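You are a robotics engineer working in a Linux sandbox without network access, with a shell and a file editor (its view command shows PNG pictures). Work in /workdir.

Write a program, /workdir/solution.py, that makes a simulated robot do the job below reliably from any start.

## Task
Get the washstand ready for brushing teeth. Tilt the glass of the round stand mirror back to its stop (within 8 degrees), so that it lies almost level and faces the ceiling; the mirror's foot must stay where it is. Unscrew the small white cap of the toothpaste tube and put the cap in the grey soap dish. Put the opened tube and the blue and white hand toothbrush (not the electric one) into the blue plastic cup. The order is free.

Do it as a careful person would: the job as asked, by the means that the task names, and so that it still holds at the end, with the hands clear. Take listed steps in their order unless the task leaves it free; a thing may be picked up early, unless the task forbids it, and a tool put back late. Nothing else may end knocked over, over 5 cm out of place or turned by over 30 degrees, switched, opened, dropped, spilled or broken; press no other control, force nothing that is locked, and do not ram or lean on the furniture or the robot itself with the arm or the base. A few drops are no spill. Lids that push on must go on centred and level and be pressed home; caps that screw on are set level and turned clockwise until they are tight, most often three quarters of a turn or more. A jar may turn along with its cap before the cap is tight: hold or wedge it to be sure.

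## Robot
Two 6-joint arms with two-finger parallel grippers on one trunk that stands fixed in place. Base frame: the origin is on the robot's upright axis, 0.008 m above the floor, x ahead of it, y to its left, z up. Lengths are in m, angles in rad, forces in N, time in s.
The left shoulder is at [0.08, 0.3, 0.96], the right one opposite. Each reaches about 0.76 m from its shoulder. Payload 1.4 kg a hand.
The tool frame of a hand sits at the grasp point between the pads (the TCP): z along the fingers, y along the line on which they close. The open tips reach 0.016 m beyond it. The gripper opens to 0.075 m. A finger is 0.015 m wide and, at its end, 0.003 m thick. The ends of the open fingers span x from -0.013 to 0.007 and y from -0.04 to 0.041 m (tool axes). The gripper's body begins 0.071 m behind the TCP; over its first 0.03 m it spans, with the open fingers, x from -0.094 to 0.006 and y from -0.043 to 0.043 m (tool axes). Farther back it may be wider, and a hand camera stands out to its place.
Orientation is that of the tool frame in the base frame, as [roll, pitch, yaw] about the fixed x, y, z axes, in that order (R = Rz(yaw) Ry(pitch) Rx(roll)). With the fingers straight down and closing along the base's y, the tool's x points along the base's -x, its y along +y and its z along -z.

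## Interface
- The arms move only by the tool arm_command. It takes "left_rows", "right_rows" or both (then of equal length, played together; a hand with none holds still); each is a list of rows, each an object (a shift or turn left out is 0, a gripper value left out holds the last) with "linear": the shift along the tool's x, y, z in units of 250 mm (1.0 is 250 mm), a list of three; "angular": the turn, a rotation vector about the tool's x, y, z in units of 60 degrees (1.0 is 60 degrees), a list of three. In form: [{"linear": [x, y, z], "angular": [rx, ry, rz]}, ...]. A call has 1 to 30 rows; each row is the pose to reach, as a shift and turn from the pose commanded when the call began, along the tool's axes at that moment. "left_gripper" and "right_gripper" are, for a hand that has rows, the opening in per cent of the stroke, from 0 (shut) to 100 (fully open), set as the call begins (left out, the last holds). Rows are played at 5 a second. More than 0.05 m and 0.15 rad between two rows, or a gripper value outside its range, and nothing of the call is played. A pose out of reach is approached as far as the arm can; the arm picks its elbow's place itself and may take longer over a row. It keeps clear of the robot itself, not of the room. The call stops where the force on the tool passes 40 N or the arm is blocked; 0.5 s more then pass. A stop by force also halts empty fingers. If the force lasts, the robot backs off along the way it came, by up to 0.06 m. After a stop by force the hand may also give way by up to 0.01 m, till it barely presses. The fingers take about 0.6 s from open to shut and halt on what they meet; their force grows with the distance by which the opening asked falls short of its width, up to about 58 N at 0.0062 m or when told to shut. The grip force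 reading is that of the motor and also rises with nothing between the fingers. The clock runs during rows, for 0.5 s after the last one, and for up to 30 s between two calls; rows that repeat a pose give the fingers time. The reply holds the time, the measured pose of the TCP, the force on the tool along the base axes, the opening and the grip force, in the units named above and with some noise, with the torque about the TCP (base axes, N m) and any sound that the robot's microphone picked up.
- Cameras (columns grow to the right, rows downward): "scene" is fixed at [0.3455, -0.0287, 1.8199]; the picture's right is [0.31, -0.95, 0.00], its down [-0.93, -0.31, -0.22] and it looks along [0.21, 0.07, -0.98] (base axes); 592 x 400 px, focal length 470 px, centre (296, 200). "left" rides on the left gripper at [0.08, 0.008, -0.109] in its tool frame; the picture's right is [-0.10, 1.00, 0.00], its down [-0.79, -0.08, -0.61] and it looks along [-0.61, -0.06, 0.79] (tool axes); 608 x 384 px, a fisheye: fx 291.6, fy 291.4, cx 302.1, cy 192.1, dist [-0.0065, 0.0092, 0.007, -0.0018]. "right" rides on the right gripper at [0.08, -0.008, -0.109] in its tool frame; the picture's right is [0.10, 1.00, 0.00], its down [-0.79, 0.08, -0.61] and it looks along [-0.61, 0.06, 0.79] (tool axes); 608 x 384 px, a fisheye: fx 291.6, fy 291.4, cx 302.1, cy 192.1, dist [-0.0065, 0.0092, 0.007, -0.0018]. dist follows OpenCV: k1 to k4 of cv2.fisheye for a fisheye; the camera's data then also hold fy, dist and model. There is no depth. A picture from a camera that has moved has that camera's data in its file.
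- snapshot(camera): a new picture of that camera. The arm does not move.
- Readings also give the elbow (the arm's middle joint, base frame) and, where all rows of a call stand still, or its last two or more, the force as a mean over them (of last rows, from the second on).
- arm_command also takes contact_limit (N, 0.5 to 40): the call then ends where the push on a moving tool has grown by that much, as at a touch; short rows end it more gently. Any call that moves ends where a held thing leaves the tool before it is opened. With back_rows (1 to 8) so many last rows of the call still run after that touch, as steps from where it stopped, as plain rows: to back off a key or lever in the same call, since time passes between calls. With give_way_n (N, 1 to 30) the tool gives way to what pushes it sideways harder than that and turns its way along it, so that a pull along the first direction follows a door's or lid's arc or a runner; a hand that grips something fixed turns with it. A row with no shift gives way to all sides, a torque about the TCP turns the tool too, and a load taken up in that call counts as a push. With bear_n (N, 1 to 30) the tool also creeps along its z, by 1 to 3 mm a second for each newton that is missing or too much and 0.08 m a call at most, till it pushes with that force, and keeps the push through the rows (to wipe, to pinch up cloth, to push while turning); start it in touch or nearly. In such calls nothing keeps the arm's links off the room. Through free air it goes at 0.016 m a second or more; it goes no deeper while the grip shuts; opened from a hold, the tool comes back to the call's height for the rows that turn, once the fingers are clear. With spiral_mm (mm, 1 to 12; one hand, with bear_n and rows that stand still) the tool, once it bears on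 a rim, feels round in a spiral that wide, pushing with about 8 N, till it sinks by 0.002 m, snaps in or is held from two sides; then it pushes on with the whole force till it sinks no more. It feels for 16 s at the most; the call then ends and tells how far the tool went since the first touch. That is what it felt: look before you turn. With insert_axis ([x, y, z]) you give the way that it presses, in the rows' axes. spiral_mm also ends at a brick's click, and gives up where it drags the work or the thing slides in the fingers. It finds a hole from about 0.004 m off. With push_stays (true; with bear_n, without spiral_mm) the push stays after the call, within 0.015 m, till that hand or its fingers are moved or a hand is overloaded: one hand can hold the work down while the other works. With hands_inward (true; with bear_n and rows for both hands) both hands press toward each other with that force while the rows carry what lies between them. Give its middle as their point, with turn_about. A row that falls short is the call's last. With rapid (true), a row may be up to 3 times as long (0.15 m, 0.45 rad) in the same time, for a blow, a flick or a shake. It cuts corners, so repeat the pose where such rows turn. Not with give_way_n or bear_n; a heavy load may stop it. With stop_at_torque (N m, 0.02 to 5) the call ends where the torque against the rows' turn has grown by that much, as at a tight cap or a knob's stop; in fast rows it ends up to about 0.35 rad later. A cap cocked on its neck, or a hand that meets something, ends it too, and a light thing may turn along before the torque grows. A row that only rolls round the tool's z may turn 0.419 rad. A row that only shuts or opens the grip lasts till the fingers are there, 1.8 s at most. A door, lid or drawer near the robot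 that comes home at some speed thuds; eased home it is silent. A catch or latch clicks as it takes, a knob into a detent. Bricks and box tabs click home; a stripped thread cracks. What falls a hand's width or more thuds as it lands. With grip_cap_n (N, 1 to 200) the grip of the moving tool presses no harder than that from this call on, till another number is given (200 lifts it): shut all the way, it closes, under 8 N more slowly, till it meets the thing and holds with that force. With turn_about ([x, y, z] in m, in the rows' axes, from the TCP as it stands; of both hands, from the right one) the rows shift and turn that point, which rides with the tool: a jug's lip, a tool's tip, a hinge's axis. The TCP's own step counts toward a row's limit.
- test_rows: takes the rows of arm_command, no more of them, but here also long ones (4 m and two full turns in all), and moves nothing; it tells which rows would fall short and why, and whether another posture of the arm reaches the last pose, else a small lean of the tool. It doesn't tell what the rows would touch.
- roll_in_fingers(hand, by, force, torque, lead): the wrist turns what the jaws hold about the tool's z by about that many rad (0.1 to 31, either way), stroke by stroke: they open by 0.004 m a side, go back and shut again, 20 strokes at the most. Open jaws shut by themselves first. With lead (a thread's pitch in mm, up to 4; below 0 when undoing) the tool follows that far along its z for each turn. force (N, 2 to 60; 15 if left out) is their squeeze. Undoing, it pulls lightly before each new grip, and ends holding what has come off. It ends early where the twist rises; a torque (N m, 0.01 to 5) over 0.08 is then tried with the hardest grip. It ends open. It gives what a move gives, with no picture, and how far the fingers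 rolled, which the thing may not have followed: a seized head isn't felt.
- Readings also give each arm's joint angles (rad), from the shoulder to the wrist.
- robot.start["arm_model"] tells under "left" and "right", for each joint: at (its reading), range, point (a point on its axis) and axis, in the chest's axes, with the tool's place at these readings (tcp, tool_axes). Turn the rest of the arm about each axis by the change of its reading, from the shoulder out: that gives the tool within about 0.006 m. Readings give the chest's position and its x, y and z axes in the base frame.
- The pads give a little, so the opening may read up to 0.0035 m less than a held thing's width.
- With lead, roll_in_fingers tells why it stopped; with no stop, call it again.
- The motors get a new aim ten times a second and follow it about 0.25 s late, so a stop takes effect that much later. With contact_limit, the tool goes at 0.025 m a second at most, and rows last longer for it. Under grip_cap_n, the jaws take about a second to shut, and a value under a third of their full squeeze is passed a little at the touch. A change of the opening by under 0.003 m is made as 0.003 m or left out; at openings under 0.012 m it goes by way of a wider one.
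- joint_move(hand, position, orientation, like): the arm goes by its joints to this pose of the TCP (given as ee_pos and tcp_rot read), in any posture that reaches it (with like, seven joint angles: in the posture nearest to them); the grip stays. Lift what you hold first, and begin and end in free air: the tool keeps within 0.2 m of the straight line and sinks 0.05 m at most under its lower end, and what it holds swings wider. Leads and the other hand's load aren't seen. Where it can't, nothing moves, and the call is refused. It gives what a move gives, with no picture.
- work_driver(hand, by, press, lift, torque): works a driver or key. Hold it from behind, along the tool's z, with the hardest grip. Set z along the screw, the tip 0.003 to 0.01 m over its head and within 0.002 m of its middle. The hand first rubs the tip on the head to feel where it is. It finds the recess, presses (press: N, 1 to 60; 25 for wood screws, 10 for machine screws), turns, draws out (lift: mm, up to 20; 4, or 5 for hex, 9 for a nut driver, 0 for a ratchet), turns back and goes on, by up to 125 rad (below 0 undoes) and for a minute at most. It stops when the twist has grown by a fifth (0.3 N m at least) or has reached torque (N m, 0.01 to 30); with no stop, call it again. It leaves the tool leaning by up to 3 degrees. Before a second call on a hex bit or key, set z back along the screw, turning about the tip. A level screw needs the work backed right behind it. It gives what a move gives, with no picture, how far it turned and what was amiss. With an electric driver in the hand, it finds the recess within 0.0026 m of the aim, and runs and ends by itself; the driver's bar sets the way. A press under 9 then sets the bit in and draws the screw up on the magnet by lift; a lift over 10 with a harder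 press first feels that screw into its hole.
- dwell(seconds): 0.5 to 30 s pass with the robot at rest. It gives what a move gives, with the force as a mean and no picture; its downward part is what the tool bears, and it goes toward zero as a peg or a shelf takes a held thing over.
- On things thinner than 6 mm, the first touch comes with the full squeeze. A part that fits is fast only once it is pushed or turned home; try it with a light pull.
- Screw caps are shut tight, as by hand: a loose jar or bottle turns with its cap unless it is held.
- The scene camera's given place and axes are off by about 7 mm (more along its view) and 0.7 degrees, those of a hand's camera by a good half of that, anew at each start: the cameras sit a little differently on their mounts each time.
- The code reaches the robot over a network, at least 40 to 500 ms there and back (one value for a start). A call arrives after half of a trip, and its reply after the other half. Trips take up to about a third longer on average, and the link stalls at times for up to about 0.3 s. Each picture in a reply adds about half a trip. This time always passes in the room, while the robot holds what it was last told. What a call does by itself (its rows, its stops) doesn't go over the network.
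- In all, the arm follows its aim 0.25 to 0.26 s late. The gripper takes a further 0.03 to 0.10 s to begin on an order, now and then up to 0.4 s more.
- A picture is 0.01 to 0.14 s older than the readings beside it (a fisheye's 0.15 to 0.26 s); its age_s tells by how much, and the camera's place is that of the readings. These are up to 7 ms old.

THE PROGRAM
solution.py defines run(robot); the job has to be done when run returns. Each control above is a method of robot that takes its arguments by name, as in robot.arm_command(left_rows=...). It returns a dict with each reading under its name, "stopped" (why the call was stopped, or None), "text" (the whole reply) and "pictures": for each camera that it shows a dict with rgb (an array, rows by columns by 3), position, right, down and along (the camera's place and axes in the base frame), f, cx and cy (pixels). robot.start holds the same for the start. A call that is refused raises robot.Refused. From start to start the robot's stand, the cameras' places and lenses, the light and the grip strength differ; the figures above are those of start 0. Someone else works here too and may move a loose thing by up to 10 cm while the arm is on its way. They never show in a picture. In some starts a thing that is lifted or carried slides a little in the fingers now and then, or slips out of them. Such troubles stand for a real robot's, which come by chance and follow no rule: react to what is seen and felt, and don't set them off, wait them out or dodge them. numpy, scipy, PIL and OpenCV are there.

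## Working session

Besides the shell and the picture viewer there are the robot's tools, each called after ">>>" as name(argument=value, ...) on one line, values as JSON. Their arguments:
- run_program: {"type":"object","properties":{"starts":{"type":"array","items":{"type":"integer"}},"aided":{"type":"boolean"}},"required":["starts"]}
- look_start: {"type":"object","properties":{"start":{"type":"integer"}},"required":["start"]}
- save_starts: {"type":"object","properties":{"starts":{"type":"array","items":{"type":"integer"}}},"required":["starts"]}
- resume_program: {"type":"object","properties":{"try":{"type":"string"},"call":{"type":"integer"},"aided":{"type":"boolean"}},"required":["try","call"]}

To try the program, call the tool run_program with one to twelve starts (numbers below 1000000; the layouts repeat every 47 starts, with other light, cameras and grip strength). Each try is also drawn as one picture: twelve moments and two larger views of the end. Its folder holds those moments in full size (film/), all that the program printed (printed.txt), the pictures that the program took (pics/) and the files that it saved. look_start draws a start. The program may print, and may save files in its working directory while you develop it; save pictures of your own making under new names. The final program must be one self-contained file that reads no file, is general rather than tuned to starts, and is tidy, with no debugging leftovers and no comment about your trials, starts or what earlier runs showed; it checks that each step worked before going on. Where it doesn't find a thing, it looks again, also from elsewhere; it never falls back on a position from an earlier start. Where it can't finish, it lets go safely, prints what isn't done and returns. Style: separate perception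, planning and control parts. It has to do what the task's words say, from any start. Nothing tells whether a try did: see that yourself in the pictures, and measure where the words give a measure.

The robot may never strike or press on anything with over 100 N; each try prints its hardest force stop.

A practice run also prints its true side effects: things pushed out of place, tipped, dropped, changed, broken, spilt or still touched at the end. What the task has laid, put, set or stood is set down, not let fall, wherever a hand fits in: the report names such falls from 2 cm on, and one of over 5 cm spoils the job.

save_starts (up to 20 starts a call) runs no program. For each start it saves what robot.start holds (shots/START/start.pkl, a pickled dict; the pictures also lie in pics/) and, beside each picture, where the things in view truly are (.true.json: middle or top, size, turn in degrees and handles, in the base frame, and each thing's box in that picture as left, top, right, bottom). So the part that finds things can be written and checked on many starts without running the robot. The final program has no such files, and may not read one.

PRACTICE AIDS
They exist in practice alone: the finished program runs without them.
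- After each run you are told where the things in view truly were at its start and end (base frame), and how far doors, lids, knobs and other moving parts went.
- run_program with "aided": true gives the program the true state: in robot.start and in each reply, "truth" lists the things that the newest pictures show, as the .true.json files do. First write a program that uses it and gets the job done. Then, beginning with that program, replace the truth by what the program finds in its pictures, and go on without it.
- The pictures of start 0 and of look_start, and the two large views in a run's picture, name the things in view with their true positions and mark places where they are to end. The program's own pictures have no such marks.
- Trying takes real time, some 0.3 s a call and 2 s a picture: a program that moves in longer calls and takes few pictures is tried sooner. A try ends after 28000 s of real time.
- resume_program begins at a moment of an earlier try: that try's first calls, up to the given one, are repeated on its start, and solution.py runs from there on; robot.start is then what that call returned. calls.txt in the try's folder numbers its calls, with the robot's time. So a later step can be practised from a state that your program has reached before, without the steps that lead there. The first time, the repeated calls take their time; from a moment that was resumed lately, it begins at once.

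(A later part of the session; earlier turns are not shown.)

```bash
cd /workdir && cat src/30_finding.py
```

```text
# ======================================================================================
# Perception: finds the things by fitting their outlines to the pictures
# ======================================================================================

RED, BLUE, DARK, PLAIN, FACE = range(5)
FAINT_EDGE = np.array([0.15, 0.1, 0.12, 0.08], np.float32)
ROUND = (np.arange(36) + 0.5) * 10 * DEG
LENGTHWISE = aimed(EX, EZ)
GLOW = 0.001  # by how much the bright counter makes a dark thing look smaller
CAMERA_DOUBTS = {"scene": 0.001, "left": 0.002, "right": 0.002}

# Short pieces of edge: their middles, the directions across them and off the paint, the paint and their lengths.
Outline = collections.namedtuple("Outline", "points across paint length")


class Fit(collections.namedtuple("Fit", "pose quality overall as_seen")):
    """A thing's pose, and how much of its most telling paint's outline and of its whole outline was found there.

    as_seen is the pose as the first view's camera has it, which includes the present error of that camera's arm.
    """

    @property
    def match(self):
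        return (self.quality + self.overall) / 2


NO_FIT = Fit(None, 0.0, 0.0, None)


class Surface:
    """A painted mesh made of closed rings, which follow each other like the turns of a right-handed screw."""

    def __init__(self, points, paint):
        self.points, self.paint = points, np.broadcast_to(paint, points.shape[:2])
        self.tangents = np.roll(points, -1, 1) - np.roll(points, 1, 1), np.gradient(points, axis=0)
        self.normals = unit(np.cross(*map(unit, self.tangents)))

    def outline(self, eye):
        """The edges that the eye sees, where the surface turns away and where its paint changes."""
        sight = unit(eye - self.points)
        facing = (sight * self.normals).sum(-1)
        for way, tangents in enumerate(self.tangents):
            points, normals, paint, next_facing = (np.roll(values, -1, way) for values in
                                                   (self.points, self.normals, self.paint, facing))
            linked = np.arange(len(points))[:, None] < len(points) - 1 + way
            across = np.cross(tangents, sight) / 2
            length = np.linalg.norm(across, axis=-1)
            at = linked & (facing * next_facing < 0)
            part = (facing[at] / (facing - next_facing)[at])[:, None]
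            yield Outline(self.points[at] + part * (points - self.points)[at],
                          unit(self.normals[at] + part * (normals - self.normals)[at]),
                          np.minimum(paint[at], PLAIN), length[at])
            at = linked & (paint != self.paint) & (facing > 0.15)
            outward = (across * (points - self.points)).sum(-1) * (paint - self.paint)
            yield Outline((points + self.points)[at] / 2, unit(across[at]) * np.sign(outward[at, None]),
                          np.minimum(paint, self.paint)[at], length[at])


def rings(profile, squareness=2.0):
    """Mesh points round the z axis, from rows of a height and one or two half sizes. A doubled row is a sharp edge."""
    profile = np.asarray(profile, float)
    ring = heading(ROUND) / np.linalg.norm(heading(ROUND), squareness, axis=1, keepdims=True) + EZ
    return ring * profile[:, None, [1, -1, 0]]


def cylinder(radius, low, high):
    return rings([(low, radius / 2), (low, radius), *((z, radius) for z in np.linspace(low, high, 4)),
                  (high, radius), (high, radius / 2)])


def tube_surface(capped):
    along = TUBE_SHOULDER - 0.001 - 0.004 * np.arange(36)[::-1]
    top = CAP_SEAT + CAP_LENGTH
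    cap = [(z, CAP_RADIUS) for z in (CAP_SEAT, top - 0.011, top - 0.006, top - 0.0004, top - 0.0004)]
    cap += [(top, CAP_RADIUS - 0.0004), (top, CAP_RADIUS - 0.0004), (top, CAP_RADIUS / 2)]
    nozzle = [(CAP_SEAT, 0.005), (TUBE_LENGTH, 0.004)]
    profile = np.vstack([np.c_[along, np.transpose(tube_section(along))], np.array(cap if capped else nozzle)[:, [0, 1, 1]]])
    label = (np.abs(profile[:, :1] - 0.093) < 0.04) & (np.abs(ROUND - 115 * DEG) > 55 * DEG)
    badge = (np.abs(profile[:, :1] - 0.027) < 0.014) & (np.abs(ROUND - 90 * DEG) < 40 * DEG)
    paint = np.select([label, badge, profile[:, :1] < top], [RED, BLUE, PLAIN], FACE)
    return Surface(apply(LENGTHWISE, rings(profile)), paint)


def brush_surface():
    along = 0.0035 + 0.00385 * np.r_[0:25, 25:42:2]
    width = np.interp(along, [0, 0.02, 0.045, 0.092, 0.15], [0.004, 0.0068, 0.0076, 0.0055, 0.003])
    grip = np.abs(along[:, None] - 0.0593) < 0.0346
    return Surface(apply(LENGTHWISE, rings(np.c_[along, width, 0.68 * width])[:, 1::3]), np.where(grip, BLUE, PLAIN))


def vessel_surface(foot, rim, height, paint, squareness=2.0):
    wall, inward = np.linspace([0, *foot], [height, *rim], 2 + int(height / 0.01)), [1, 0.5, 0.5]
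    return Surface(rings([wall[0] * inward, wall[0], *wall, wall[-1], wall[-1] * inward], squareness), paint)


def yoke_surface():
    wire = apply(shift((MIRROR_RADIUS + 0.008) * EY), 0.003 * heading(ROUND[::3]))
    return Surface(apply(shift(MIRROR_PIVOT * EZ) @ turn(EX, np.linspace(np.pi, 2 * np.pi, 17)), wire), DARK)


SURFACES = {
    "tube": [tube_surface(capped=True)],
    "open tube": [tube_surface(capped=False)],
    "cap": [Surface(apply(LENGTHWISE, cylinder(CAP_RADIUS, 0, CAP_LENGTH)), PLAIN)],
    "brush": [brush_surface()],
    "cup": [vessel_surface([CUP_FOOT_RADIUS - GLOW] * 2, [CUP_RIM_RADIUS - GLOW] * 2, CUP_HEIGHT - GLOW, BLUE)],
    "dish": [vessel_surface(DISH_HALF - 0.015, DISH_HALF - 0.0025, DISH_HEIGHT - 0.002, DARK, squareness=5.5)],
    "mirror": [Surface(cylinder(MIRROR_FOOT_RADIUS, 0, 0.0035), DARK), yoke_surface()],
    "glass": [Surface(apply(LENGTHWISE, cylinder(MIRROR_RADIUS, -MIRROR_HALF_THICKNESS, MIRROR_HALF_THICKNESS)), PLAIN)],
}


def visible_outline(surfaces, pose, view, counts):
    eye = apply(inverse(pose), place(view.pose))[0]
    local = Outline(*map(np.concatenate, zip(*(part for surface in surfaces for part in surface.outline(eye)))))
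    outline = local._replace(points=apply(pose, local.points), across=local.across @ pose[:3, :3].T)
    seen = view.sees(outline.points) & counts(place(view.pose), outline.points)
    return Outline(*(values[seen] for values in outline))


def hues(tint):
    """How red, how blue and how dark a tint is."""
    red, green, blue = np.moveaxis(tint, -1, 0)
    return np.array([np.maximum(red - green - np.abs(blue - green), 0), np.maximum(blue - green - 0.05, 0),
                     -(red + green + blue) / 3])


def edge_strengths(view, outline, offsets):
    """How clearly, from 0 to 1, the picture shows each piece's kind of edge at each offset across it."""
    points, across, paint = outline.points[:, None], outline.across[:, None], outline.paint[:, None]
    sight = points - place(view.pose)
    pixel = np.linalg.norm(sight, axis=-1, keepdims=True) / view.focal[0]
    half = np.maximum(1.1 * pixel, max(0.0006, 1.5 * (offsets[1] - offsets[0])))
    lines = points + offsets[:, None] * across + np.multiply.outer([-1, 0, 1], half * np.cross(unit(sight), across))
    inner, outer = (sample(view.tint, view.project(lines + side * half * across)).mean(0) for side in (-1, 1))
    contrasts = [*(hues(inner) - hues(outer)), np.sqrt(((inner - outer)**2).mean(-1))]
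    contrast = cv2.GaussianBlur(np.maximum(np.choose(paint, contrasts), 0), (7, 1), 1.0)
    return cv2.GaussianBlur(contrast / (cv2.dilate(contrast, np.ones((1, 15))) + FAINT_EDGE[paint]), (7, 1), 1.2)


def climb(profiles, follow, centre, starts):
    """The likeliest amounts that are reached from any of the starts, and the profiles' values there.

    Each amount is normally distributed; profile k is read follow[k] @ (amounts - centre) from its middle.
    """
    def read(table, trials):
        at = (trials - centre) @ follow.T + table.shape[1] // 2
        return sample(table, np.stack(np.broadcast_arrays(at, np.arange(len(table))), -1))

    slopes = np.gradient(profiles, axis=1)
    bends = np.maximum(-np.diff(profiles, 2, axis=1).min(1), 0)
    give = inverse(0.6 * follow.T @ (bends[:, None] * follow) + np.eye(len(centre)))
    for kept in (60, 12, 1):
        pace = 0
        for _ in range(12):
            pace = 0.7 * pace + (read(slopes, starts) @ follow - starts) @ give
            starts = starts + pace
        starts = starts[np.argsort(0.5 * (starts**2).sum(1) - read(profiles, starts).sum(1))[:kept]]
    return starts[0], read(profiles, starts)[0]


def fit_outline(surfaces, views, pose, pivot, freedom, counts):
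    """Moves a thing from the pose to where its outline best matches the pictures.

    Each row of freedom is a likely motion about the pivot, as nudge takes it. Each camera may
    still be a little off its place. counts(eye, points) tells which points of the outline to use.
    """
    motions = {}
    for i, (camera, doubt) in enumerate(CAMERA_DOUBTS.items()):
        motions[camera] = np.vstack([freedom, doubt * np.eye(9, 3, -3 * i) @ np.eye(3, 6)])
    rng, amounts = np.random.default_rng(0), np.zeros(len(freedom) + 9)
    for spread, step, count in ((1.4, 0.0012, 300), (0.6, 0.0006, 150), (0.25, 0.0003, 60)):
        outlines = {view: visible_outline(surfaces, nudge(amounts @ motions[view.camera], pivot) @ pose, view, counts)
                    for view in views}
        outlines = {view: outline for view, outline in outlines.items() if len(outline.points)}
        if not outlines:
            return NO_FIT
        whole = Outline(*map(np.concatenate, zip(*outlines.values())))
        follow = np.vstack([np.c_[outline.across, np.cross(outline.points - pivot, outline.across)] @ motions[view.camera].T
                            for view, outline in outlines.items()])
        strengths = np.vstack([edge_strengths(view, outline, step * np.arange(-35, 36)) for view, outline in outlines.items()])
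        worth = np.where(whole.paint == PLAIN, 350, 550)
        starts = amounts + spread * np.linspace(0, 1, count)[:, None]**0.3 * rng.normal(size=(count, len(amounts)))
        amounts, values = climb((strengths * (worth * whole.length)[:, None]).astype(np.float32), follow / step, amounts, starts)
    matched, telling = values / worth, whole.paint == min(surface.paint.min() for surface in surfaces)
    enough = max(0.1, 2.7 * np.ptp(surfaces[0].points[..., 1]))
    return Fit(pose=nudge(amounts[:len(freedom)] @ freedom, pivot) @ pose,
               quality=matched[telling].sum() / max(enough, whole.length[telling].sum()),
               overall=matched.sum() / max(enough, whole.length.sum()),
               as_seen=nudge(amounts @ motions[views[0].camera], pivot) @ pose)


def paint_map(view, paint):
    """How much, from 0 to 1, each pixel looks like that paint."""
    red, green, blue = np.moveaxis(view.tint, -1, 0)
    if paint == RED:
        return np.clip((red - green - 2 * np.abs(blue - green) - 0.03) / 0.25, 0, 1)
    if paint == BLUE:
        return np.clip((blue - green - 0.2) / 0.2, 0, 1)
    return np.clip((-green - 0.15) / 0.3, 0, 1) * np.clip((0.35 - np.ptp(view.tint, axis=-1)) / 0.15, 0, 1)


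def fine_detail(image):
    """How much sharp detail, from 0 to 1, there is round each pixel."""
    return np.tanh(blur(np.abs(image - blur(image, 2.0)).mean(-1), 1.0) / 0.06)


def likely_patches(views, images, height, size, region):
    """Poses in a region of the map where a patch of that length and width stands out most in the views' images."""
    points = map_points(height)
    seen = np.array([view.sees(points) for view in views], np.float32)
    level = (seen * [sample(image, view.project(points)) for view, image in zip(views, images)]).sum(0) / (seen.sum(0) + 0.3)
    half = int((max(size) * 0.65 + 0.012) / MAP_STEP)
    offsets = MAP_STEP * np.moveaxis(np.mgrid[-half:half + 1, -half:half + 1], 0, -1)
    yaws = np.arange(0, np.pi, np.pi if size[0] == size[1] else 10 * DEG)
    responses = []
    for yaw in yaws:
        outside = (np.abs(offsets @ turn(EZ, yaw)[:2, :2]) - np.divide(size, 2)).max(-1)
        patch, halo = outside <= 0, (outside > 0.003) & (outside < 0.018)
        responses.append(cv2.filter2D(level, -1, patch / patch.sum() - halo / halo.sum()))
    best, best_yaw = region * np.max(responses, 0), yaws[np.argmax(responses, 0)]
    poses = []
    while len(poses) < 4 and best.max() > 0.04:
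        cell = np.unravel_index(best.argmax(), best.shape)
        poses.append(shift(points[cell]) @ turn(EZ, best_yaw[cell]))
        best[np.linalg.norm(points - points[cell], axis=-1) < max(size)] = 0
    return poses


# The patch of paint that gives a resting thing away: its size, its height above the counter, the poses
# that the thing may have in the patch's frame, and the least match of a fit that is to be believed.
Patch = collections.namedtuple("Patch", "paint size height poses least_match")
CAP_PATCH = (0.02, 0.02)
FALLEN_HEIGHTS = (0, DISH_HEIGHT / 2, DISH_HEIGHT, CUP_HEIGHT / 2, CUP_HEIGHT)
ENDS = (np.eye(4), turn(EZ, np.pi))
PATCHES = {
    "tube": Patch(RED, (0.08, 0.012), 0.0065,
                  [end @ turn(EY, -3.7 * DEG) @ turn(EX, roll) @ shift(-0.093 * EX) for end in ENDS for roll in (0, np.pi)], 0.32),
    "brush": Patch(BLUE, (0.07, 0.012), 0.005, [end @ shift(-0.059 * EX) for end in ENDS], 0.45),
    "cup": Patch(BLUE, (0.07, 0.07), 0.055, [shift(-0.055 * EZ)], 0.37),
    "mirror": Patch(DARK, (0.098, 0.098), 0.0, turn(EZ, [-0.3, 0, 0.3]), 0.35),
    "dish": Patch(DARK, (0.118, 0.084), 0.015, shift(-0.015 * EZ) @ turn(EZ, np.arange(6) * np.pi / 6), 0.38),
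}


def freedom_at_rest(sideways, yaw, upward=0.0002, tip=0.0):
    return np.diag([sideways, sideways, upward, tip, tip, yaw])


def freedom_in_fingers(tool, load):
    """A long thing between the pads may slide along them, swivel and roll."""
    x, y, z = tool[:3, :3].T
    shifts = np.array([0.005 * x, 0.0015 * y, 0.005 * z])
    turns = np.array([0.07 * y, 0.08 * axis(load, 0), 0.02 * np.cross(y, axis(load, 0))])
    return np.block([[shifts, 0 * shifts], [0 * turns, turns]])


def nearest_views(views, point, count=5):
    """The views that show most detail round the point, in their given order."""
    around = point + 0.05 * heading(ROUND[::4])
    detail = [view.sees(around).mean() * view.focal[0] / np.linalg.norm(point - place(view.pose)) for view in views]
    return [views[i] for i in sorted(np.argsort(detail)[-count:])]


def best_fit(fits):
    return max(fits, key=lambda fit: fit.match, default=NO_FIT)


def map_counter(scene, height):
    """The washstand as the scene picture shows it, still without its things."""
    bare = (scene.tint[..., 1] > -0.5) & (np.ptp(scene.tint, axis=-1) < 0.2)
    bare = sample(bare.astype(np.uint8), scene.project(map_points(height)), cv2.INTER_NEAREST)
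    contours, _ = cv2.findContours(cv2.morphologyEx(bare, cv2.MORPH_OPEN, np.ones((15, 15))),
                                   cv2.RETR_EXTERNAL, cv2.CHAIN_APPROX_SIMPLE)
    if not contours:
        raise StepFailed("the counter was not found")
    top = cv2.fillConvexPoly(np.zeros_like(bare), cv2.convexHull(max(contours, key=cv2.contourArea)), 1)
    inside, outside, free = (MAP_STEP * cv2.distanceTransform(mask, cv2.DIST_L2, 5) for mask in (top, 1 - top, top & bare))
    return Washstand(height, inside - outside, free)


class Finder:
    """Keeps the washstand and the hands' holds up to date from pictures; moves nothing.

    Each method gives a Fit, or None if it did not see what it looked for.
    """

    def __init__(self, washstand, arms, first_scene):
        self.washstand, self.arms, self.first_scene = washstand, arms, first_scene

    def _unscreened(self, name):
        """A test for points of a thing that no other thing hides from an eye."""
        loads = [moved_balls(arm.tool @ arm.hold, SHAPES[arm.load] + [0, 0, 0, 0.004])
                 for arm in self.arms.values() if arm.load not in (None, name)]
        screens = np.vstack([self.washstand.screens(["mirror" if name == "glass" else name]), *loads])
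        return lambda eye, points: sight_gap(eye, points, screens) > 0

    def _fit(self, name, views, pose, pivot, freedom, counts=None):
        surfaces = SURFACES["open tube" if name == "tube" and not self.washstand.capped else name]
        return fit_outline(surfaces, nearest_views(views, pivot), pose, pivot, freedom, counts or self._unscreened(name))

    def _may_be_dish(self, pose, views):
        """Whether what has the dish's outline there is grey, and is not the mirror."""
        if "mirror" in self.washstand.poses and np.linalg.norm(place(pose - self.washstand.poses["mirror"])) < 0.07:
            return False
        points, counts = apply(pose, 0.022 * heading(ROUND) + DISH_HEIGHT * EZ), self._unscreened("dish")
        tints = np.vstack([sample(view.tint, view.project(points))[view.sees(points) & counts(place(view.pose), points)]
                           for view in views])
        return (np.ptp(tints, axis=1) > 0.2).sum() < 0.35 * len(tints)

    def _region(self, name):
        """The part of the map in which a thing can be: near where it was or fell, or else anywhere before the robot."""
        washstand = self.washstand
        if name in washstand.poses:
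            centre, radius = washstand.middle(name), 0.17
        elif name in washstand.fallen:
            centre, radius = washstand.fallen[name], 0.38
        else:
            centre, radius = 0.35 * EX, 0.6
        return (washstand.edge_distances > -0.02) & (np.linalg.norm(MAP_XY - centre[:2], axis=-1) < radius)

    def _keep(self, name, fit, believed):
        if not believed:
            return None
        self.washstand.poses[name] = fit.pose
        return fit

    def on_counter(self, name, views):
        washstand, patch = self.washstand, PATCHES[name]
        images = [paint_map(view, patch.paint) for view in views]
        fallen = name in washstand.fallen
        starts = [spot @ pose for rise in (FALLEN_HEIGHTS if fallen else [0]) for spot in
                  likely_patches(views, images, washstand.counter + patch.height + rise, patch.size, self._region(name))
                  for pose in patch.poses]
        freedom = freedom_at_rest(0.008, 0.07, 0.008, 0.2) if fallen else freedom_at_rest(0.008, 0.07)

        def fitted(start):
            return self._fit(name, views, start, apply(start, MIDDLES[name])[0], freedom)

        fits = (fit for fit in map(fitted, starts) if fit.match > 0)
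        fit = best_fit(fit for fit in fits if name != "dish" or self._may_be_dish(fit.pose, views))
        if name in washstand.poses:
            stayed = fitted(washstand.poses[name])
            fit = stayed if stayed.match > fit.match - 0.03 else fit
        if fit.quality < 0.5 * patch.least_match:
            return None
        fit = fitted(fit.pose)
        return self._keep(name, fit, fit.match >= patch.least_match)

    def in_hand(self, hand, views):
        """Looks for a load near its known hold, and then for one that has slid or swivelled far."""
        arm = self.arms[hand]
        tool, load = arm.tool, arm.tool @ arm.hold
        freedom = freedom_in_fingers(tool, load)
        near = [nudge(3 * sign * freedom[i], place(tool)) @ load for i in (0, 2, 3) for sign in (-1, 1)]
        far = [nudge(np.r_[0, 0, 0, swivel * axis(tool, 1)], place(tool)) @ load @ shift(slide * EX)
               for swivel, slide in zip(*grid(np.linspace(-1.5, 1.5, 13), np.linspace(-0.06, 0.06, 7)))]
        fit = self._fit(arm.load, views, load, place(tool), freedom)
        fit = fit._replace(overall=fit.overall + 0.05)
        for starts in (near, far):
            fit = best_fit([fit] + [self._fit(arm.load, views, start, place(tool), freedom) for start in starts])
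            if fit.match > PATCHES[arm.load].least_match + 0.05:
                break
        if fit.match < PATCHES[arm.load].least_match - 0.03:
            return None
        arm.hold = inverse(tool) @ fit.as_seen
        return fit

    def _leaning_in_cup(self, name):
        """Poses in which a long thing may lean on the cup's rim, each with its freedom. The tube leans on a flat side."""
        floor = place(self.washstand.poses["cup"]) + CUP_FLOOR * EZ
        for way in ROUND[::4]:
            out, across = heading(way), heading(way + np.pi / 2)
            if name == "brush":
                yield standing(floor - 0.008 * out, 0.037 * out + CUP_HEIGHT * EZ, way), freedom_at_rest(0.005, 0.25, 0.002, 0.1)
                continue
            round_the_rim, leaning = 0.25 * np.r_[0.027 * across, EZ], np.r_[0, 0, 0, 0.06 * across]
            freedom = np.vstack([freedom_at_rest(0.0015, 0.05, 0.001, 0.015), round_the_rim, leaning])
            for foot, side in zip(*grid([-0.016, 0.01], [-1, 1])):
                yield standing(floor + foot * out, (0.028 - foot) * out + CUP_HEIGHT * EZ, way + side * np.pi / 2), freedom

    def in_cup(self, name, views):
        """Looks for the part of a long thing that stands out of the cup and is not in line with the other one."""
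        washstand, other = self.washstand, "tube" if name == "brush" else "brush"
        neighbour = moved_balls(washstand.poses[other], SHAPES[other]) if washstand.cup_holds(other) else np.zeros((0, 4))

        def counts(eye, points):
            return (points[:, 2] > washstand.counter + CUP_HEIGHT) & (sight_gap(eye, 2 * points - eye, neighbour) > 0.003)

        starts = list(self._leaning_in_cup(name))
        if washstand.cup_holds(name) and name == "brush":
            starts.append((washstand.poses[name], starts[0][1]))
        fits = [self._fit(name, views, start, apply(start, CUP_HEIGHT * EX)[0], freedom, counts) for start, freedom in starts]
        fit = best_fit(fits if name == "tube" else [fit._replace(quality=fit.overall) for fit in fits])
        return self._keep(name, fit, fit.quality > (0.22 if name == "tube" else 0.45))

    def _cap_near(self, spots, views, least_match):
        """Looks for the cap at each of the spots. Its pose is given as if it lay."""
        attitudes = [turn(EY, np.pi / 2), *turn(EZ, np.arange(4) * np.pi / 4)]
        freedom = freedom_at_rest(0.004, 0.25, 0.001, 0.1)
        fit = best_fit(self._fit("cap", views, shift(spot) @ attitude @ shift(-MIDDLES["cap"]), spot, freedom)
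                       for spot in spots for attitude in attitudes)
        if fit.match < least_match:
            return None
        pose, as_seen = shift(apply(np.array([fit.pose, fit.as_seen]), MIDDLES["cap"])[:, 0] - MIDDLES["cap"])
        return self._keep("cap", fit._replace(pose=pose, as_seen=as_seen), True)

    def cap_in_dish(self, views):
        """Looks where something small in the dish is bright, and where the cap was last."""
        washstand = self.washstand
        height = washstand.counter + DISH_FLOOR + CAP_RADIUS
        region = washstand.over_dish(map_points(height))
        spots = [washstand.middle("cap")] if washstand.dish_holds("cap") else []
        for view in views:
            bright = np.clip(view.tint.min(-1) / 0.7 + 0.8, 0, 1)
            spots += map(place, likely_patches([view], [bright], height, CAP_PATCH, region)[:1])
        return self._cap_near(spots, views, 0.54)

    def cap_on_counter(self, views):
        """Looks where something small has come since the start or has sharp edges."""
        washstand = self.washstand
        scene = next(view for view in views if view.camera == "scene")
        height = washstand.counter + CAP_RADIUS
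        region = self._region("cap") & (MAP_XY[..., 0] < FARTHEST_PICK)
        region &= washstand.clearance(np.dstack([map_points(height), 0 * region])[:, :, None], ("cap", "counter")) > 0.004
        patches = likely_patches([scene], [fine_detail(scene.tint - self.first_scene.tint)], height, CAP_PATCH, region)
        patches += likely_patches(views, [fine_detail(view.tint) for view in views], height, CAP_PATCH, region)
        return self._cap_near(map(place, patches), views, 0.57)

    def mirror_tilt(self, views):
        pivot = self.washstand.poses["mirror"] @ shift(MIRROR_PIVOT * EZ)
        freedom = np.vstack([freedom_at_rest(0.002, 0.02), np.r_[0, 0, 0, 5 * DEG * axis(pivot, 1)]])
        fit = best_fit(self._fit("glass", views, pivot @ turn(EY, tilt), place(pivot), freedom)
                       for tilt in np.linspace(0, MIRROR_STOP, 8))
        if fit.quality < 0.4:
            return None
        self.washstand.mirror_tilt = np.clip(difference(fit.pose, pivot)[3:] @ axis(pivot, 1), 0, MIRROR_STOP)
        return fit
```

```bash
cd /workdir && cat src/15_things.py src/50_planning.py
```

```text
# ======================================================================================
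# Geometry: the shapes of the hands and the things
# ======================================================================================
# Shapes are sets of balls, rows of (x, y, z, radius). The x axis of the tube runs from its crimp
# to its nozzle and its y axis along the crimp; that of the cap from its open end to its top;
# that of the brush from the end of its handle to its head, with the bristles along z.
# Cup, dish and mirror have their origins on the counter; the mirror's glass tilts about y.

TUBE_SHOULDER, TUBE_LENGTH, TUBE_RADIUS, CRIMP_HALF_WIDTH = 0.144, 0.158, 0.0093, 0.0183
CAP_SEAT, CAP_LENGTH, CAP_RADIUS = 0.149, 0.017, 0.0087
BRUSH_LENGTH = 0.19
CUP_HEIGHT, CUP_FOOT_RADIUS, CUP_RIM_RADIUS, CUP_FLOOR = 0.1, 0.0273, 0.0357, 0.004
DISH_HALF, DISH_CORNER, DISH_HEIGHT, DISH_FLOOR = np.array([0.0625, 0.045]), 0.025, 0.024, 0.008
MIRROR_FOOT_RADIUS, MIRROR_PIVOT, MIRROR_RADIUS, MIRROR_STOP = 0.0555, 0.118, 0.0687, 80 * DEG
MIRROR_HALF_THICKNESS = 0.0035
STROKE, TIP_REACH, PAD_MIDDLE = 0.075, 0.016, -0.002


def tube_section(along):
    """Half width and half thickness of the tube at that distance from its crimp."""
    part = np.clip(np.asarray(along) / TUBE_SHOULDER, 0, 1)
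    return CRIMP_HALF_WIDTH + (TUBE_RADIUS - CRIMP_HALF_WIDTH) * part, 0.0005 + (TUBE_RADIUS - 0.0005) * part


def tube_balls():
    along, side = grid(np.linspace(0.003, TUBE_SHOULDER - 0.005, 12), [0, -0.5, 0.5, -1, 1])
    width, thickness = tube_section(along)
    body = np.c_[along, side * (width - thickness), 0 * along, thickness + 0.001]
    return np.vstack([body[(along < 0.075) | (np.abs(side) != 0.5)], [TUBE_LENGTH, 0, 0, 0.011]])


SHAPES = {"tube": tube_balls(),
          "cap": np.array([[CAP_LENGTH / 2, 0, 0, 0.011]]),
          "brush": np.array([[x, 0, 0, 0.006] for x in np.linspace(0.006, BRUSH_LENGTH - 0.006, 20)]
                            + [[0.175, 0, 0.005, 0.01]])}
MIDDLES = {"tube": TUBE_LENGTH / 2 * EX, "cap": CAP_LENGTH / 2 * EX, "brush": BRUSH_LENGTH / 2 * EX,
           "cup": CUP_HEIGHT / 2 * EZ, "dish": DISH_HEIGHT / 2 * EZ, "mirror": MIRROR_PIVOT / 2 * EZ}
FINGER = np.array([(x, r, z, r) for z, r, xs in (
    (0.014, 0.002, (0.003, -0.006)), (0.004, 0.004, (0.001, -0.008, -0.016)), (-0.008, 0.006, (-0.001, -0.014, -0.027)),
    (-0.022, 0.009, (-0.003, -0.02, -0.038)), (-0.042, 0.016, (-0.009, -0.035, -0.06))) for x in xs])
PALM = np.array([(x, y, -0.068, 0.021) for x in (-0.012, -0.046, -0.08) for y in (-0.044, -0.015, 0.015, 0.044)]
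                + [(-0.044, 0, -0.095, 0.035), (-0.044, 0, -0.125, 0.035), (-0.044, 0, -0.166, 0.055),
                   (0.082, 0, -0.116, 0.028), (0.05, 0, -0.12, 0.016), (0.02, 0, -0.12, 0.016)])


def moved_balls(pose, balls):
    centres = apply(pose, balls[:, :3])
    return np.concatenate([centres, np.broadcast_to(balls[:, 3:], centres.shape[:-1] + (1,))], -1)


def finger_balls(tool, width):
    finger = FINGER + [0, width / 2, 0, 0]
    return moved_balls(tool, np.vstack([finger, finger * [1, -1, 1, 1]]))


def limb_balls(hand, tool):
    """The forearm, the wrist, the gripper's body and its camera."""
    _, elbow, fourth, motor = arm_chain(hand, arm_angles(hand, tool)[0])
    centres = np.stack([elbow + part * (fourth - elbow) for part in np.linspace(0, 1, 6)] + [motor], -2)
    forearm = np.concatenate([centres, np.full(centres.shape[:-1] + (1,), 0.052)], -1)
    return np.concatenate([moved_balls(tool, PALM), forearm], -2)


def arm_balls(hand, tool, width):
    return np.concatenate([finger_balls(tool, width), limb_balls(hand, tool)], -2)


def gap(some, others):
    """The distance between two sets of balls."""
    a, b = some.astype(np.float32), np.swapaxes(others, -1, -2).astype(np.float32)
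    square = (a[..., :3]**2).sum(-1, keepdims=True) + (b[..., :3, :]**2).sum(-2, keepdims=True)
    distance = np.sqrt(np.abs(square - 2 * a[..., :3] @ b[..., :3, :]))
    return ((distance - b[..., 3:, :]).min(-1) - a[..., 3]).min(-1)


def sight_gap(eyes, points, balls):
    """How far each line from an eye to a point passes the nearest ball, not counting balls round the eye."""
    sight, centres = (points - eyes)[..., None, :], balls[:, :3] - eyes[..., None, :]
    part = np.clip((sight * centres).sum(-1) / (sight**2).sum(-1), 0, 1)
    gaps = np.linalg.norm(centres - part[..., None] * sight, axis=-1) - balls[:, 3]
    return np.where(np.linalg.norm(centres, axis=-1) > balls[:, 3] + 0.005, gaps, 1).min(-1, initial=1)


def dish_outline_distance(xy):
    """How far points in the dish's frame lie outside its rim, seen from above."""
    corner = np.abs(xy) - DISH_HALF + DISH_CORNER
    return np.linalg.norm(np.maximum(corner, 0), axis=-1) + np.minimum(corner.max(-1), 0) - DISH_CORNER


MAP_STEP, FARTHEST_PICK = 0.002, 0.76
MAP_XY = np.stack(np.meshgrid(np.arange(0.25, 1.1, MAP_STEP), np.arange(-0.7, 0.7, MAP_STEP), indexing="ij"), -1)


def map_points(height):
    """A level grid over all that the arms can reach or see well."""
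    return np.dstack([MAP_XY, np.full(MAP_XY.shape[:2], height)])


def look_up(table, points):
    """The values that a map has under the points."""
    cells = np.rint((points[..., :2] - MAP_XY[0, 0]) / MAP_STEP).astype(int)
    cells = np.clip(cells, 0, np.array(table.shape) - 1)
    return table[cells[..., 0], cells[..., 1]]


class Washstand:
    """What is known of the counter and the things on it.

    Two maps tell how far each place is inside the counter's edge and from anything that lay there at first.
    A thing has a pose only while it rests at a known place; fallen tells where things left a hand.
    """

    def __init__(self, counter, edge_distances, free_distances):
        self.counter, self.edge_distances, self.free_distances = counter, edge_distances, free_distances
        self.poses, self.fallen = {}, {}
        self.mirror_tilt, self.capped = 0.0, True

    def middle(self, name):
        return apply(self.poses[name], MIDDLES[name])[0]

    def _local(self, name, points):
        return (points - place(self.poses[name])) @ self.poses[name][:3, :3]

    def over_dish(self, points):
        if "dish" not in self.poses:
            return np.zeros(points.shape[:-1], bool)
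        return dish_outline_distance(self._local("dish", points)[..., :2]) < -0.006

    def dish_holds(self, name):
        return name in self.poses and bool(self.over_dish(self.middle(name)))

    def cup_holds(self, name):
        if name not in self.poses or "cup" not in self.poses:
            return False
        foot = place(self.poses[name]) - place(self.poses["cup"])
        return np.hypot(*foot[:2]) < CUP_RIM_RADIUS and foot[2] < CUP_HEIGHT / 2 and self.poses[name][2, 0] > 0.6

    def screens(self, skip=()):
        """Balls that stand for the cup and the mirror's tilted glass, which hide what is behind them."""
        shapes = {"mirror": np.c_[0.045 * heading(np.arange(6) * np.pi / 3) + MIRROR_PIVOT * EZ, np.full(6, 0.028)],
                  "cup": np.array([[0, 0, 0.02, 0.03], [0, 0, 0.05, 0.034], [0, 0, 0.08, 0.04]])}
        present = [moved_balls(self.poses[name], shapes[name]) for name in shapes if name in self.poses and name not in skip]
        return np.vstack([np.zeros((0, 4)), *present])

    def _distance(self, name, points):
        local = self._local(name, points)
        radius, height = np.hypot(local[..., 0], local[..., 1]), local[..., 2]
        if name == "cup":
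            wall = np.interp(height, [0, CUP_HEIGHT], [CUP_FOOT_RADIUS, CUP_RIM_RADIUS]) - 0.001
            return np.hypot(radius - wall, np.maximum(height - CUP_HEIGHT, 0)) - 0.001
        if name == "dish":
            outside = dish_outline_distance(local[..., :2]) + 0.004
            return np.hypot(outside, np.maximum(height - DISH_HEIGHT + 0.004, 0)) - 0.004
        above = height - MIRROR_PIVOT - 0.01 - MIRROR_RADIUS * np.cos(self.mirror_tilt)
        return np.maximum(radius - MIRROR_RADIUS - 0.012, above)

    def clearance(self, balls, skip=()):
        """The distance of the balls from the counter and from all things but those to skip."""
        gaps = [np.ones(balls.shape[:-2])]
        if "counter" not in skip:
            gaps.append((balls[..., 2] - balls[..., 3]).min(-1) - self.counter)
        for name in set(self.poses) - set(skip):
            if name in SHAPES:
                gaps.append(gap(balls, moved_balls(self.poses[name], SHAPES[name])))
            else:
                gaps.append((self._distance(name, balls[..., :3]) - balls[..., 3]).min(-1))
        return np.min(gaps, 0)


# ======================================================================================
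# Planning: grips, poses and paths that the arms can reach without touching anything
# ======================================================================================

REST = {hand: aimed([1, 0, -0.8], EY, [0.38, 0.42 * SIDE[hand], 1.12]) for hand in HANDS}
RAISED = {hand: aimed([0.3, 0, -1], EY, [0.38, 0.3 * SIDE[hand], 0.98]) for hand in HANDS}
SURVEY_ANGLES = np.array([[-0.3, 0.5, 1.2, 1.2, 0.7, 0.8], [0.3, 0.0, 1.9, 0.3, 1.1, 1.6], [0.0, 0.1, 1.8, 0.5, 0.8, 0.9],
                          [-0.3, 0.5, 1.1, 1.2, 1.1, 1.4], [0.4, 0.4, 1.0, 1.2, 1.7, 0.8], [0.6, 0.2, 1.5, 1.0, 2.2, 0.8],
                          [0.5, 0.1, 1.3, 1.2, 1.8, 0.3], [0.3, 0.4, 1.3, 0.7, 1.2, -1.6]])
SURVEY = {"right": arm_chain("right", SURVEY_ANGLES)[0],
          "left": arm_chain("left", SURVEY_ANGLES[::-1] * [-1, 1, 1, 1, -1, -1] + [0, 0, 0, 0, np.pi, 0])[0]}
APPROACH, RELEASE, HOVER = 0.05, 0.016, 0.002
CAP_HOLD = shift([-0.003, 0, TIP_REACH + 0.002]) @ turn(EY, np.pi / 2)
IMPOSSIBLE = 100


def backed_off(tool, distance=APPROACH):
    return tool @ shift(-distance * EZ)


def lifted(tool, height=APPROACH):
    return shift(np.multiply.outer(height, EZ)) @ tool


def lowest(balls):
    return (balls[..., 2] - balls[..., 3]).min(-1)


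def straight_path(start, goal):
    part = np.linspace(0, 1, 200)
    change = difference(goal, start)
    return make_pose(turn(change[3:], part)[:, :3, :3] @ start[:3, :3], place(start) + part[:, None] * change[:3])


def joint_path(hand, start, goal, bulges=np.zeros(12), count=400):
    """Tool poses on a line in joint space that bulges out in its first and its second half."""
    part = np.linspace(0, 1, count)[:, None]
    first, last = arm_angles(hand, start)[0], arm_angles(hand, goal)[0]
    early, late = bulges[..., None, :6], bulges[..., None, 6:]
    return arm_chain(hand, first + part * (last - first) + 4 * part * (1 - part) * (early + part * (late - early)))[0]


def side_grip(along, tilt, roll, camera_side, depth):
    """A tool pose in the frame of a long thing, with the fingers closing across it.

    The hand's camera is toward the thing's far end where camera_side is above 0, else toward
    its origin. A tilt above 0 leans the hand toward its camera's side. The thing's axis passes
    the pads `depth` beyond the TCP.
    """
    along, depth = np.asarray(along)[..., None], np.asarray(depth)[..., None]
    upright = aimed(-EZ, np.where(np.asarray(camera_side)[..., None] > 0, -EY, EY))
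    return shift(along * EX) @ turn(EX, roll) @ upright @ turn(EY, -tilt) @ shift(-PAD_MIDDLE * EX - depth * EZ)


def flat_grip(along, tilt, edge, camera_side):
    """A side grip on the tube's two flat faces, from one of its edges."""
    return side_grip(along, tilt, np.where(edge > 0, np.pi / 2, -np.pi / 2), camera_side, 0)


def upright_grip(along, tilt, quarter):
    """A side grip, from one of four sides, with which the tube can be stood on its crimp."""
    return side_grip(along, tilt, np.round(quarter) * np.pi / 2, -1, 0.003)


def centred(hold):
    """A long thing's pose in the tool's frame once the closing fingers have centred and aligned it."""
    along = -place(hold) @ axis(hold, 0)
    pinched = apply(hold, along * EX)[0]
    return nudge(np.r_[-pinched * EY, np.cross(axis(hold, 0), unit(axis(hold, 0) * (EX + EZ)))], pinched) @ hold


def cap_grip(roll):
    """A tool pose in the tube's frame that holds the cap from its top."""
    return shift(CAP_SEAT * EX) @ turn(EX, roll) @ inverse(CAP_HOLD)


def rating(*margins):
    """One score for several margins, each scaled so that 0 is the least and 1 is ample."""
    margins = np.array(np.broadcast_arrays(*margins))
    return (np.sqrt(np.clip(margins, 0, 1)) + 10 * np.minimum(margins, 0)).sum(0) - IMPOSSIBLE * (margins < 0).any(0)


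def best_plan(score, ranges, what, count=2000):
    low, high = np.transpose(ranges)
    for seed in range(3):
        choice, value = maximise(score, low, high, count, seed=seed)
        if value > -IMPOSSIBLE / 2:
            return choice
    raise StepFailed(f"no way was found {what}")


class Planner:
    """Plans for the arms as they stand and the washstand as it was last seen; moves nothing."""

    def __init__(self, calibration, arms, washstand):
        self.calibration, self.arms, self.washstand = calibration, arms, washstand

    def reach(self, hand, *tools):
        """The margin to the arm's full stretch and its joints' limits, both as read and in truth."""
        margins = []
        for tool in tools:
            for q, slack in (arm_angles(hand, tool), self.calibration.angles(hand, tool)):
                margins += [(slack - 0.012) / 0.03, np.minimum(q - JOINT_LOW, JOINT_HIGH - q).min(-1) / 0.2]
        return np.min(margins, 0)

    def _with_load(self, hand, tool):
        arm = self.arms[hand]
        balls = arm_balls(hand, tool, arm.width)
        if arm.load is None:
            return balls
        return np.concatenate([balls, moved_balls(tool @ arm.hold, SHAPES[arm.load])], -2)

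    def _other_arm(self, hand):
        return self._with_load(OTHER[hand], self.arms[OTHER[hand]].tool)

    def _room_for(self, hand, balls):
        return np.minimum(self.washstand.clearance(balls), gap(balls, self._other_arm(hand)))

    def _fall_risk(self, points):
        """How likely, from 0 to 1, a thing that falls from there is to roll off the counter or out of reach."""
        inside = np.minimum(look_up(self.washstand.edge_distances, points), FARTHEST_PICK - points[..., 0])
        return 1 / (1 + np.exp(inside / (0.03 + 0.3 * np.abs(points[..., 2] - self.washstand.counter))))

    def route(self, hand, goal):
        """A free path to the goal; a load stays low and above the counter."""
        arm = self.arms[hand]
        count = 30
        at_ends = self._room_for(hand, self._with_load(hand, np.array([arm.goal, goal])))
        steps = np.arange(count)
        needed = np.minimum(0.012, np.minimum(at_ends[0] + 0.001 * steps, at_ends[1] + 0.001 * steps[::-1]) - 0.003)
        wanted = np.minimum(0.04, np.minimum(at_ends[0] + 0.006 * steps, at_ends[1] + 0.006 * steps[::-1]))

        def score(bulges):
            tools = joint_path(hand, arm.goal, goal, bulges, count)
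            room = (self._room_for(hand, self._with_load(hand, tools)) - needed) / (wanted - needed)
            reach = self.reach(hand, tools)
            value = 3 * rating(room.min(1), 10 * (reach.min(1) - np.minimum(0, reach[:, [0, -1]].min(1))) + 1)
            if arm.load:
                load = apply(tools @ arm.hold, MIDDLES[arm.load])[..., 0, :]
                value -= 30 * (self._fall_risk(load[:, 1:]) * np.linalg.norm(np.diff(load, axis=1), axis=-1)).sum(1)
                value -= 4 * (load[..., 2].max(1) - load[:, [0, -1], 2].max(1))
            return value - 0.5 * np.linalg.norm(bulges, axis=1)

        low, high = np.full(12, -0.6), np.full(12, 0.6)
        for size in (0.3, 1, 2):
            bulges, value = maximise(score, size * low, size * high, count=200, start=np.zeros(12))
            if value > -IMPOSSIBLE / 2:
                return joint_path(hand, arm.goal, goal, bulges)
        raise StepFailed(f"no free path was found for the {hand} hand")

    def lookout(self, hand, points, other_tools=(), shunned=None):
        """A tool pose from which the hand's camera has the points in plain view.

        It leaves the other hand room for other_tools and, if a place is to be shunned, looks from elsewhere.
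        """
        other, target = OTHER[hand], points.mean(0)
        other_arm = np.vstack([arm_balls(other, tool, self.arms[other].width) for tool in other_tools or [self.arms[other].tool]])
        taken = np.vstack([self._with_load(other, tool) for tool in [*other_tools, self.arms[other].tool]])
        watched = [name for name in self.washstand.poses if np.linalg.norm((self.washstand.middle(name) - target)[:2]) < 0.03]
        screens = np.vstack([other_arm[other_arm[:, 3] > 0.008], self.washstand.screens(watched)])

        def cameras(azimuth, elevation, distance, roll, pan):
            sight = -np.cos(elevation)[:, None] * heading(azimuth) - np.sin(elevation)[:, None] * EZ
            return aimed(sight, EZ, target - distance[:, None] * sight) @ turn(EZ, roll) @ turn(EY, pan) @ turn(EX, -18 * DEG)

        def score(trials):
            camera = cameras(*trials.T)
            tool = camera @ inverse(self.calibration.mount(hand))
            reach = self.reach(hand, tool)
            room, sight = np.full((2, len(trials)), -0.1)
            hopeful = np.argsort(-reach)[:200]
            balls = self._with_load(hand, tool[hopeful])
            room[hopeful] = np.minimum(self.washstand.clearance(balls), gap(balls, taken)) - 0.03
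            sight[hopeful] = np.minimum(sight_gap(place(camera[hopeful])[:, None], points, screens), 0.015).mean(1)
            value = rating(reach, room / 0.03) + 100 * sight - 8 * trials[:, 2] - trials[:, 4]**2 - (trials[:, 1] - 0.8)**2
            return value if shunned is None else value + 12 * np.minimum(np.linalg.norm(place(camera) - shunned, axis=1), 0.15)

        ranges = [(np.pi / 2, 1.5 * np.pi), (20 * DEG, 80 * DEG), (0.27, 0.6), (-2, 2), (-0.4, 0.4)]
        choice = best_plan(score, ranges, f"for the {hand} hand's camera to look", count=4000)
        return cameras(*choice[:, None])[0] @ inverse(self.calibration.mount(hand))

    def pick(self, hand, name, grips, width):
        """The tool pose that takes a lying thing, with the fingertips just above what it lies on.

        grips holds the ranges of along, tilt and camera_side, as side_grip takes them.
        """
        pose = self.washstand.poses[name]
        upright = np.arctan2(-pose[2, 1], pose[2, 2])
        ground = self.washstand.counter + DISH_FLOOR * self.washstand.over_dish(apply(pose, np.mean(grips[0]) * EX)[0])

        def tools(along, tilt, camera_side, roll, askew):
            level = pose @ shift(np.multiply.outer(along, EX)) @ turn(EX, upright) @ turn(EZ, askew)
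            tool = level @ side_grip(0, tilt, roll, camera_side, 0.004)
            tips = np.minimum(lowest(finger_balls(tool, 0.01)), lowest(finger_balls(tool, width)) + 0.002)
            return lifted(tool, np.maximum(ground - tips, 0))

        def score(trials):
            _, tilt, _, roll, askew = trials.T
            tool = tools(*trials.T)
            way = np.array([tool, lifted(tool)])
            value = rating(self.reach(hand, *way), self._room_for(hand, limb_balls(hand, way)).min(0) / 0.02,
                           self.washstand.clearance(finger_balls(tool, width), ("counter", name)) / 0.01 + 0.3)
            return value - 25 * roll**2 - 0.5 * tilt**2 - (0 if name == "cap" else 12 * askew**2)

        ranges = grips + [(-20 * DEG, 20 * DEG), (-np.pi, np.pi) if name == "cap" else (-0.25, 0.25)]
        return tools(*best_plan(score, ranges, f"for the {hand} hand to pick up the {name}"))

    def aside(self, hand, spot):
        """A pose near the present one in which a loaded hand leaves the spot to the other hand."""
        arm = self.arms[hand]
        column = np.c_[spot + np.outer(np.linspace(0, 0.2, 5), EZ - 0.5 * EX), np.zeros(5)]

        def tools(trials):
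            return shift(place(arm.goal) + trials[:, :3]) @ turn(EZ, trials[:, 3]) @ shift(-place(arm.goal)) @ arm.goal

        def score(trials):
            tool = tools(trials)
            balls = self._with_load(hand, tool)
            value = rating(self.reach(hand, tool), (self._room_for(hand, balls) - 0.01) / 0.02)
            value -= 5 * self._fall_risk(apply(tool @ arm.hold, MIDDLES[arm.load])[:, 0])
            return value + 20 * np.minimum(gap(balls, column), 0.11) - np.linalg.norm(trials * [3, 3, 9, 0.4], axis=1)

        ranges = [(-0.1, 0.1), (-0.3, 0.3), (-0.03, 0.08), (-1, 1)]
        return tools(best_plan(score, ranges, f"for the {hand} hand to make room")[None])[0]

    def meeting(self, holder, grip, ranges, width, twist=0.0):
        """Where to hold a load so that the other hand can take it by grip(*choice), and that grip.

        With a twist, the load points upward and the other hand can turn that far about its axis.
        """
        taker, arm = OTHER[holder], self.arms[holder]
        middle = MIDDLES[arm.load]
        now = arm.goal @ arm.hold

        def poses(x, y, height, yaw, pitch, roll):
            spot = np.stack([x, y, self.washstand.counter + height], -1)
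            return shift(spot) @ turn(EZ, yaw) @ turn(EY, pitch) @ turn(EX, roll) @ shift(-middle)

        def score(trials):
            pose = poses(*trials.T[:6])
            holding = pose @ inverse(arm.hold)
            taking = [pose @ turn(EX, angle) @ grip(*trials.T[6:]) for angle in np.linspace(0, twist, 4 if twist else 1)]
            holding, taking = np.array([holding, backed_off(holding)]), np.array(taking + [backed_off(taking[0]), backed_off(taking[-1])])
            margins = np.full((5, len(trials)), -5.0)
            margins[0], margins[1] = self.reach(holder, *holding), self.reach(taker, *taking)
            hopeful = np.argsort(-np.minimum(margins[:2], 0).sum(0))[:400]
            first = arm_balls(holder, holding[:, hopeful], arm.width + 0.02)
            second = arm_balls(taker, taking[:, hopeful], width)
            margins[2, hopeful] = (np.minimum(gap(first[0], second).min(0), gap(first[1], second[0])) - 0.005) / 0.015
            margins[3, hopeful] = (self.washstand.clearance(first).min(0) - 0.015) / 0.025
            margins[4, hopeful] = (self.washstand.clearance(second).min(0) - 0.015) / 0.025
            margins[3] = np.minimum(margins[3], (self.washstand.clearance(moved_balls(pose, SHAPES[arm.load][[0, -1]])) - 0.02) / 0.02)
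            risk = self._fall_risk(apply(pose, [middle, 2 * middle] if twist else middle)).mean(1)
            return rating(*margins) - 3 * trials[:, 2] - 5 * risk

        where = [(0.4, 0.65), (-0.15, 0.15), (0.05, 0.25), (-np.pi, np.pi), (-1.2, -0.3 if twist else 1.2), (-np.pi, np.pi)]
        choice = best_plan(score, where + ranges, f"to bring the {arm.load} to the {taker} hand", count=30000)
        return poses(*choice[:6]) @ inverse(arm.hold), grip(*choice[6:])

    def mirror_stroke(self, press):
        """Tool poses that push the glass to its stop with the fingertips and then `press` farther."""
        pivot = self.washstand.poses["mirror"] @ shift(MIRROR_PIVOT * EZ)
        tilts = np.r_[np.full(30, self.washstand.mirror_tilt), np.linspace(self.washstand.mirror_tilt, MIRROR_STOP, 80),
                      np.full(10, MIRROR_STOP)]
        off_glass = MIRROR_HALF_THICKNESS + np.r_[np.linspace(0.04, 0, 30), np.zeros(80), np.linspace(0, -press, 10)]

        def tools(lean, yaw, radius, rows):
            tips = pivot @ turn(EY, tilts[rows, None]) @ shift(-off_glass[rows, None, None] * EX + radius[:, None] * EZ)
            attitude = pivot @ turn(EZ, yaw) @ turn(EY, -lean) @ aimed(-EZ, EY)
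            return make_pose(attitude[:, :3, :3], place(tips)) @ shift([-0.005, 0, -TIP_REACH])

        def score(trials):
            lean, yaw, radius = trials.T
            value = rating(self.reach("left", *tools(lean, yaw, radius, [0, 30, 70, -1])))
            return value - (lean - 45 * DEG)**2 - yaw**2 + 20 * radius

        choice = best_plan(score, [(35 * DEG, 55 * DEG), (-0.5, 0.5), (0.035, 0.05)], "to reach the mirror")
        return tools(*choice[:, None], slice(None))[:, 0]

    def _set_down(self, hand, centre, spread, merit, what):
        """The tool pose that rests the load near the centre and level with it; merit rates the load's pose."""
        arm = self.arms[hand]
        middle = apply(arm.hold, MIDDLES[arm.load])[0]
        touching = np.vstack([moved_balls(arm.hold, SHAPES[arm.load]), finger_balls(np.eye(4), arm.width + RELEASE)])

        def tools(x, y, yaw, lean, roll):
            tool = shift(centre + np.stack([x, y, 0 * x], -1)) @ turn(EZ, yaw) @ turn(EY, -lean) @ aimed(-EZ, EY)
            tool = tool @ turn(EZ, roll) @ shift(-middle)
            return lifted(tool, centre[2] - lowest(moved_balls(tool, touching)))

        def score(trials):
            tool = tools(*trials.T)
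            way = np.array([tool, lifted(tool)])
            room = np.minimum(self._room_for(hand, limb_balls(hand, way)).min(0),
                              self.washstand.clearance(moved_balls(tool, touching), ["counter"]))
            value = rating(self.reach(hand, *way), (room - 0.003) / 0.015) + merit(tool @ arm.hold)
            return value - trials[:, 3]**2 - 100 * (apply(tool, middle)[:, 0, 2] - centre[2])

        ranges = [(-spread, spread)] * 2 + [(-2, 2), (0, 55 * DEG), (-2.2, 2.2)]
        return tools(*best_plan(score, ranges, what, count=3000)[:, None])[0]

    def lay_in_dish(self, hand):
        dish = self.washstand.poses["dish"]

        def merit(cap):
            return rating((-dish_outline_distance(place(inverse(dish) @ cap)[:, :2]) - 0.018) / 0.025)

        return self._set_down(hand, place(dish) + (DISH_FLOOR + HOVER) * EZ, 0.045, merit, "to reach the dish")

    def lay_on_counter(self, hand):
        """Prefers a bare spot ahead of the robot and the far end to the right, which suits the right hand."""
        centre, shape = np.array([0.55, 0, self.washstand.counter + HOVER]), SHAPES[self.arms[hand].load]

        def merit(load):
            free = look_up(self.washstand.free_distances, apply(load, shape[:, :3])).min(1)
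            return 2 * rating((free - 0.015) / 0.03) - 1.5 * load[:, 1, 0] - 8 * np.linalg.norm(place(load) - centre, axis=1)

        return self._set_down(hand, centre, 0.25, merit, "to lay the load down")

    def cup_tilts(self, hand, along):
        """The range of tilts of a side grip with which the hand can best stand a thing in the cup."""
        tilts, cup = np.linspace(-0.8, 0.1, 19), place(self.washstand.poses["cup"])
        tools = standing(cup + CUP_FLOOR * EZ, EZ, ROUND)[:, None] @ side_grip(along, tilts, 0, -1, 0.005)
        margins = self.reach(hand, tools, lifted(tools, CUP_HEIGHT + 0.02), backed_off(tools)).max(0)
        good = tilts[margins >= min(margins.max() - 0.3, 0.8)]
        return good.min(), good.max()

    def stand_in_cup(self, hand):
        """The poses that the load is to have shortly before the cup, above it and in it, relative to the cup's place.

        The load is stood close to the wall, where it stays upright and leaves room for the next one.
        """
        arm, cup = self.arms[hand], shift(place(self.washstand.poses["cup"]))
        shape = SHAPES[arm.load]

        def loads(foot_x, foot_y, rim_x, rim_y, yaw):
            foot = np.stack([foot_x, foot_y, 0 * yaw], -1)
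            load = standing(foot, np.stack([rim_x, rim_y, 0 * yaw + CUP_HEIGHT], -1) - foot, yaw)
            load = lifted(load, CUP_FLOOR + 2 * HOVER - lowest(moved_balls(load, shape)))
            way_in = [load @ shift(out * EX) for out in np.linspace(CUP_HEIGHT + 0.02, 0, 5)]
            return np.array([shift([-0.06, 0.04, 0]) @ way_in[0], *way_in])

        def score(trials):
            poses = cup @ loads(*trials.T)
            before, above, within = poses[[0, 1, -1]] @ inverse(arm.hold)
            way, balls = np.array([before, above, within, backed_off(within)]), moved_balls(poses, shape)
            from_wall = self.washstand.clearance(balls, set(self.washstand.poses) - {"cup"} | {"counter"}).min(0)
            from_others = self.washstand.clearance(balls, ("counter", "cup")).min(0)
            room = self._room_for(hand, arm_balls(hand, way, arm.width + RELEASE)).min(0)
            value = rating(self.reach(hand, *way), (from_wall - 0.001) / 0.005, (from_others + 0.002) / 0.012, (room - 0.002) / 0.012)
            outward = (unit(trials[:, 2:4]) * (trials[:, :2] + trials[:, 2:4])).sum(1)
            return value + 100 * np.minimum(from_others, 0.012) + (70 if arm.load == "tube" else 20) * outward

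        ranges = [(-0.02, 0.02)] * 2 + [(-0.028, 0.028)] * 2 + [(-np.pi, np.pi)]
        return loads(*best_plan(score, ranges, f"to stand the {arm.load} in the cup", count=4000))[[0, 1, -1]]
```

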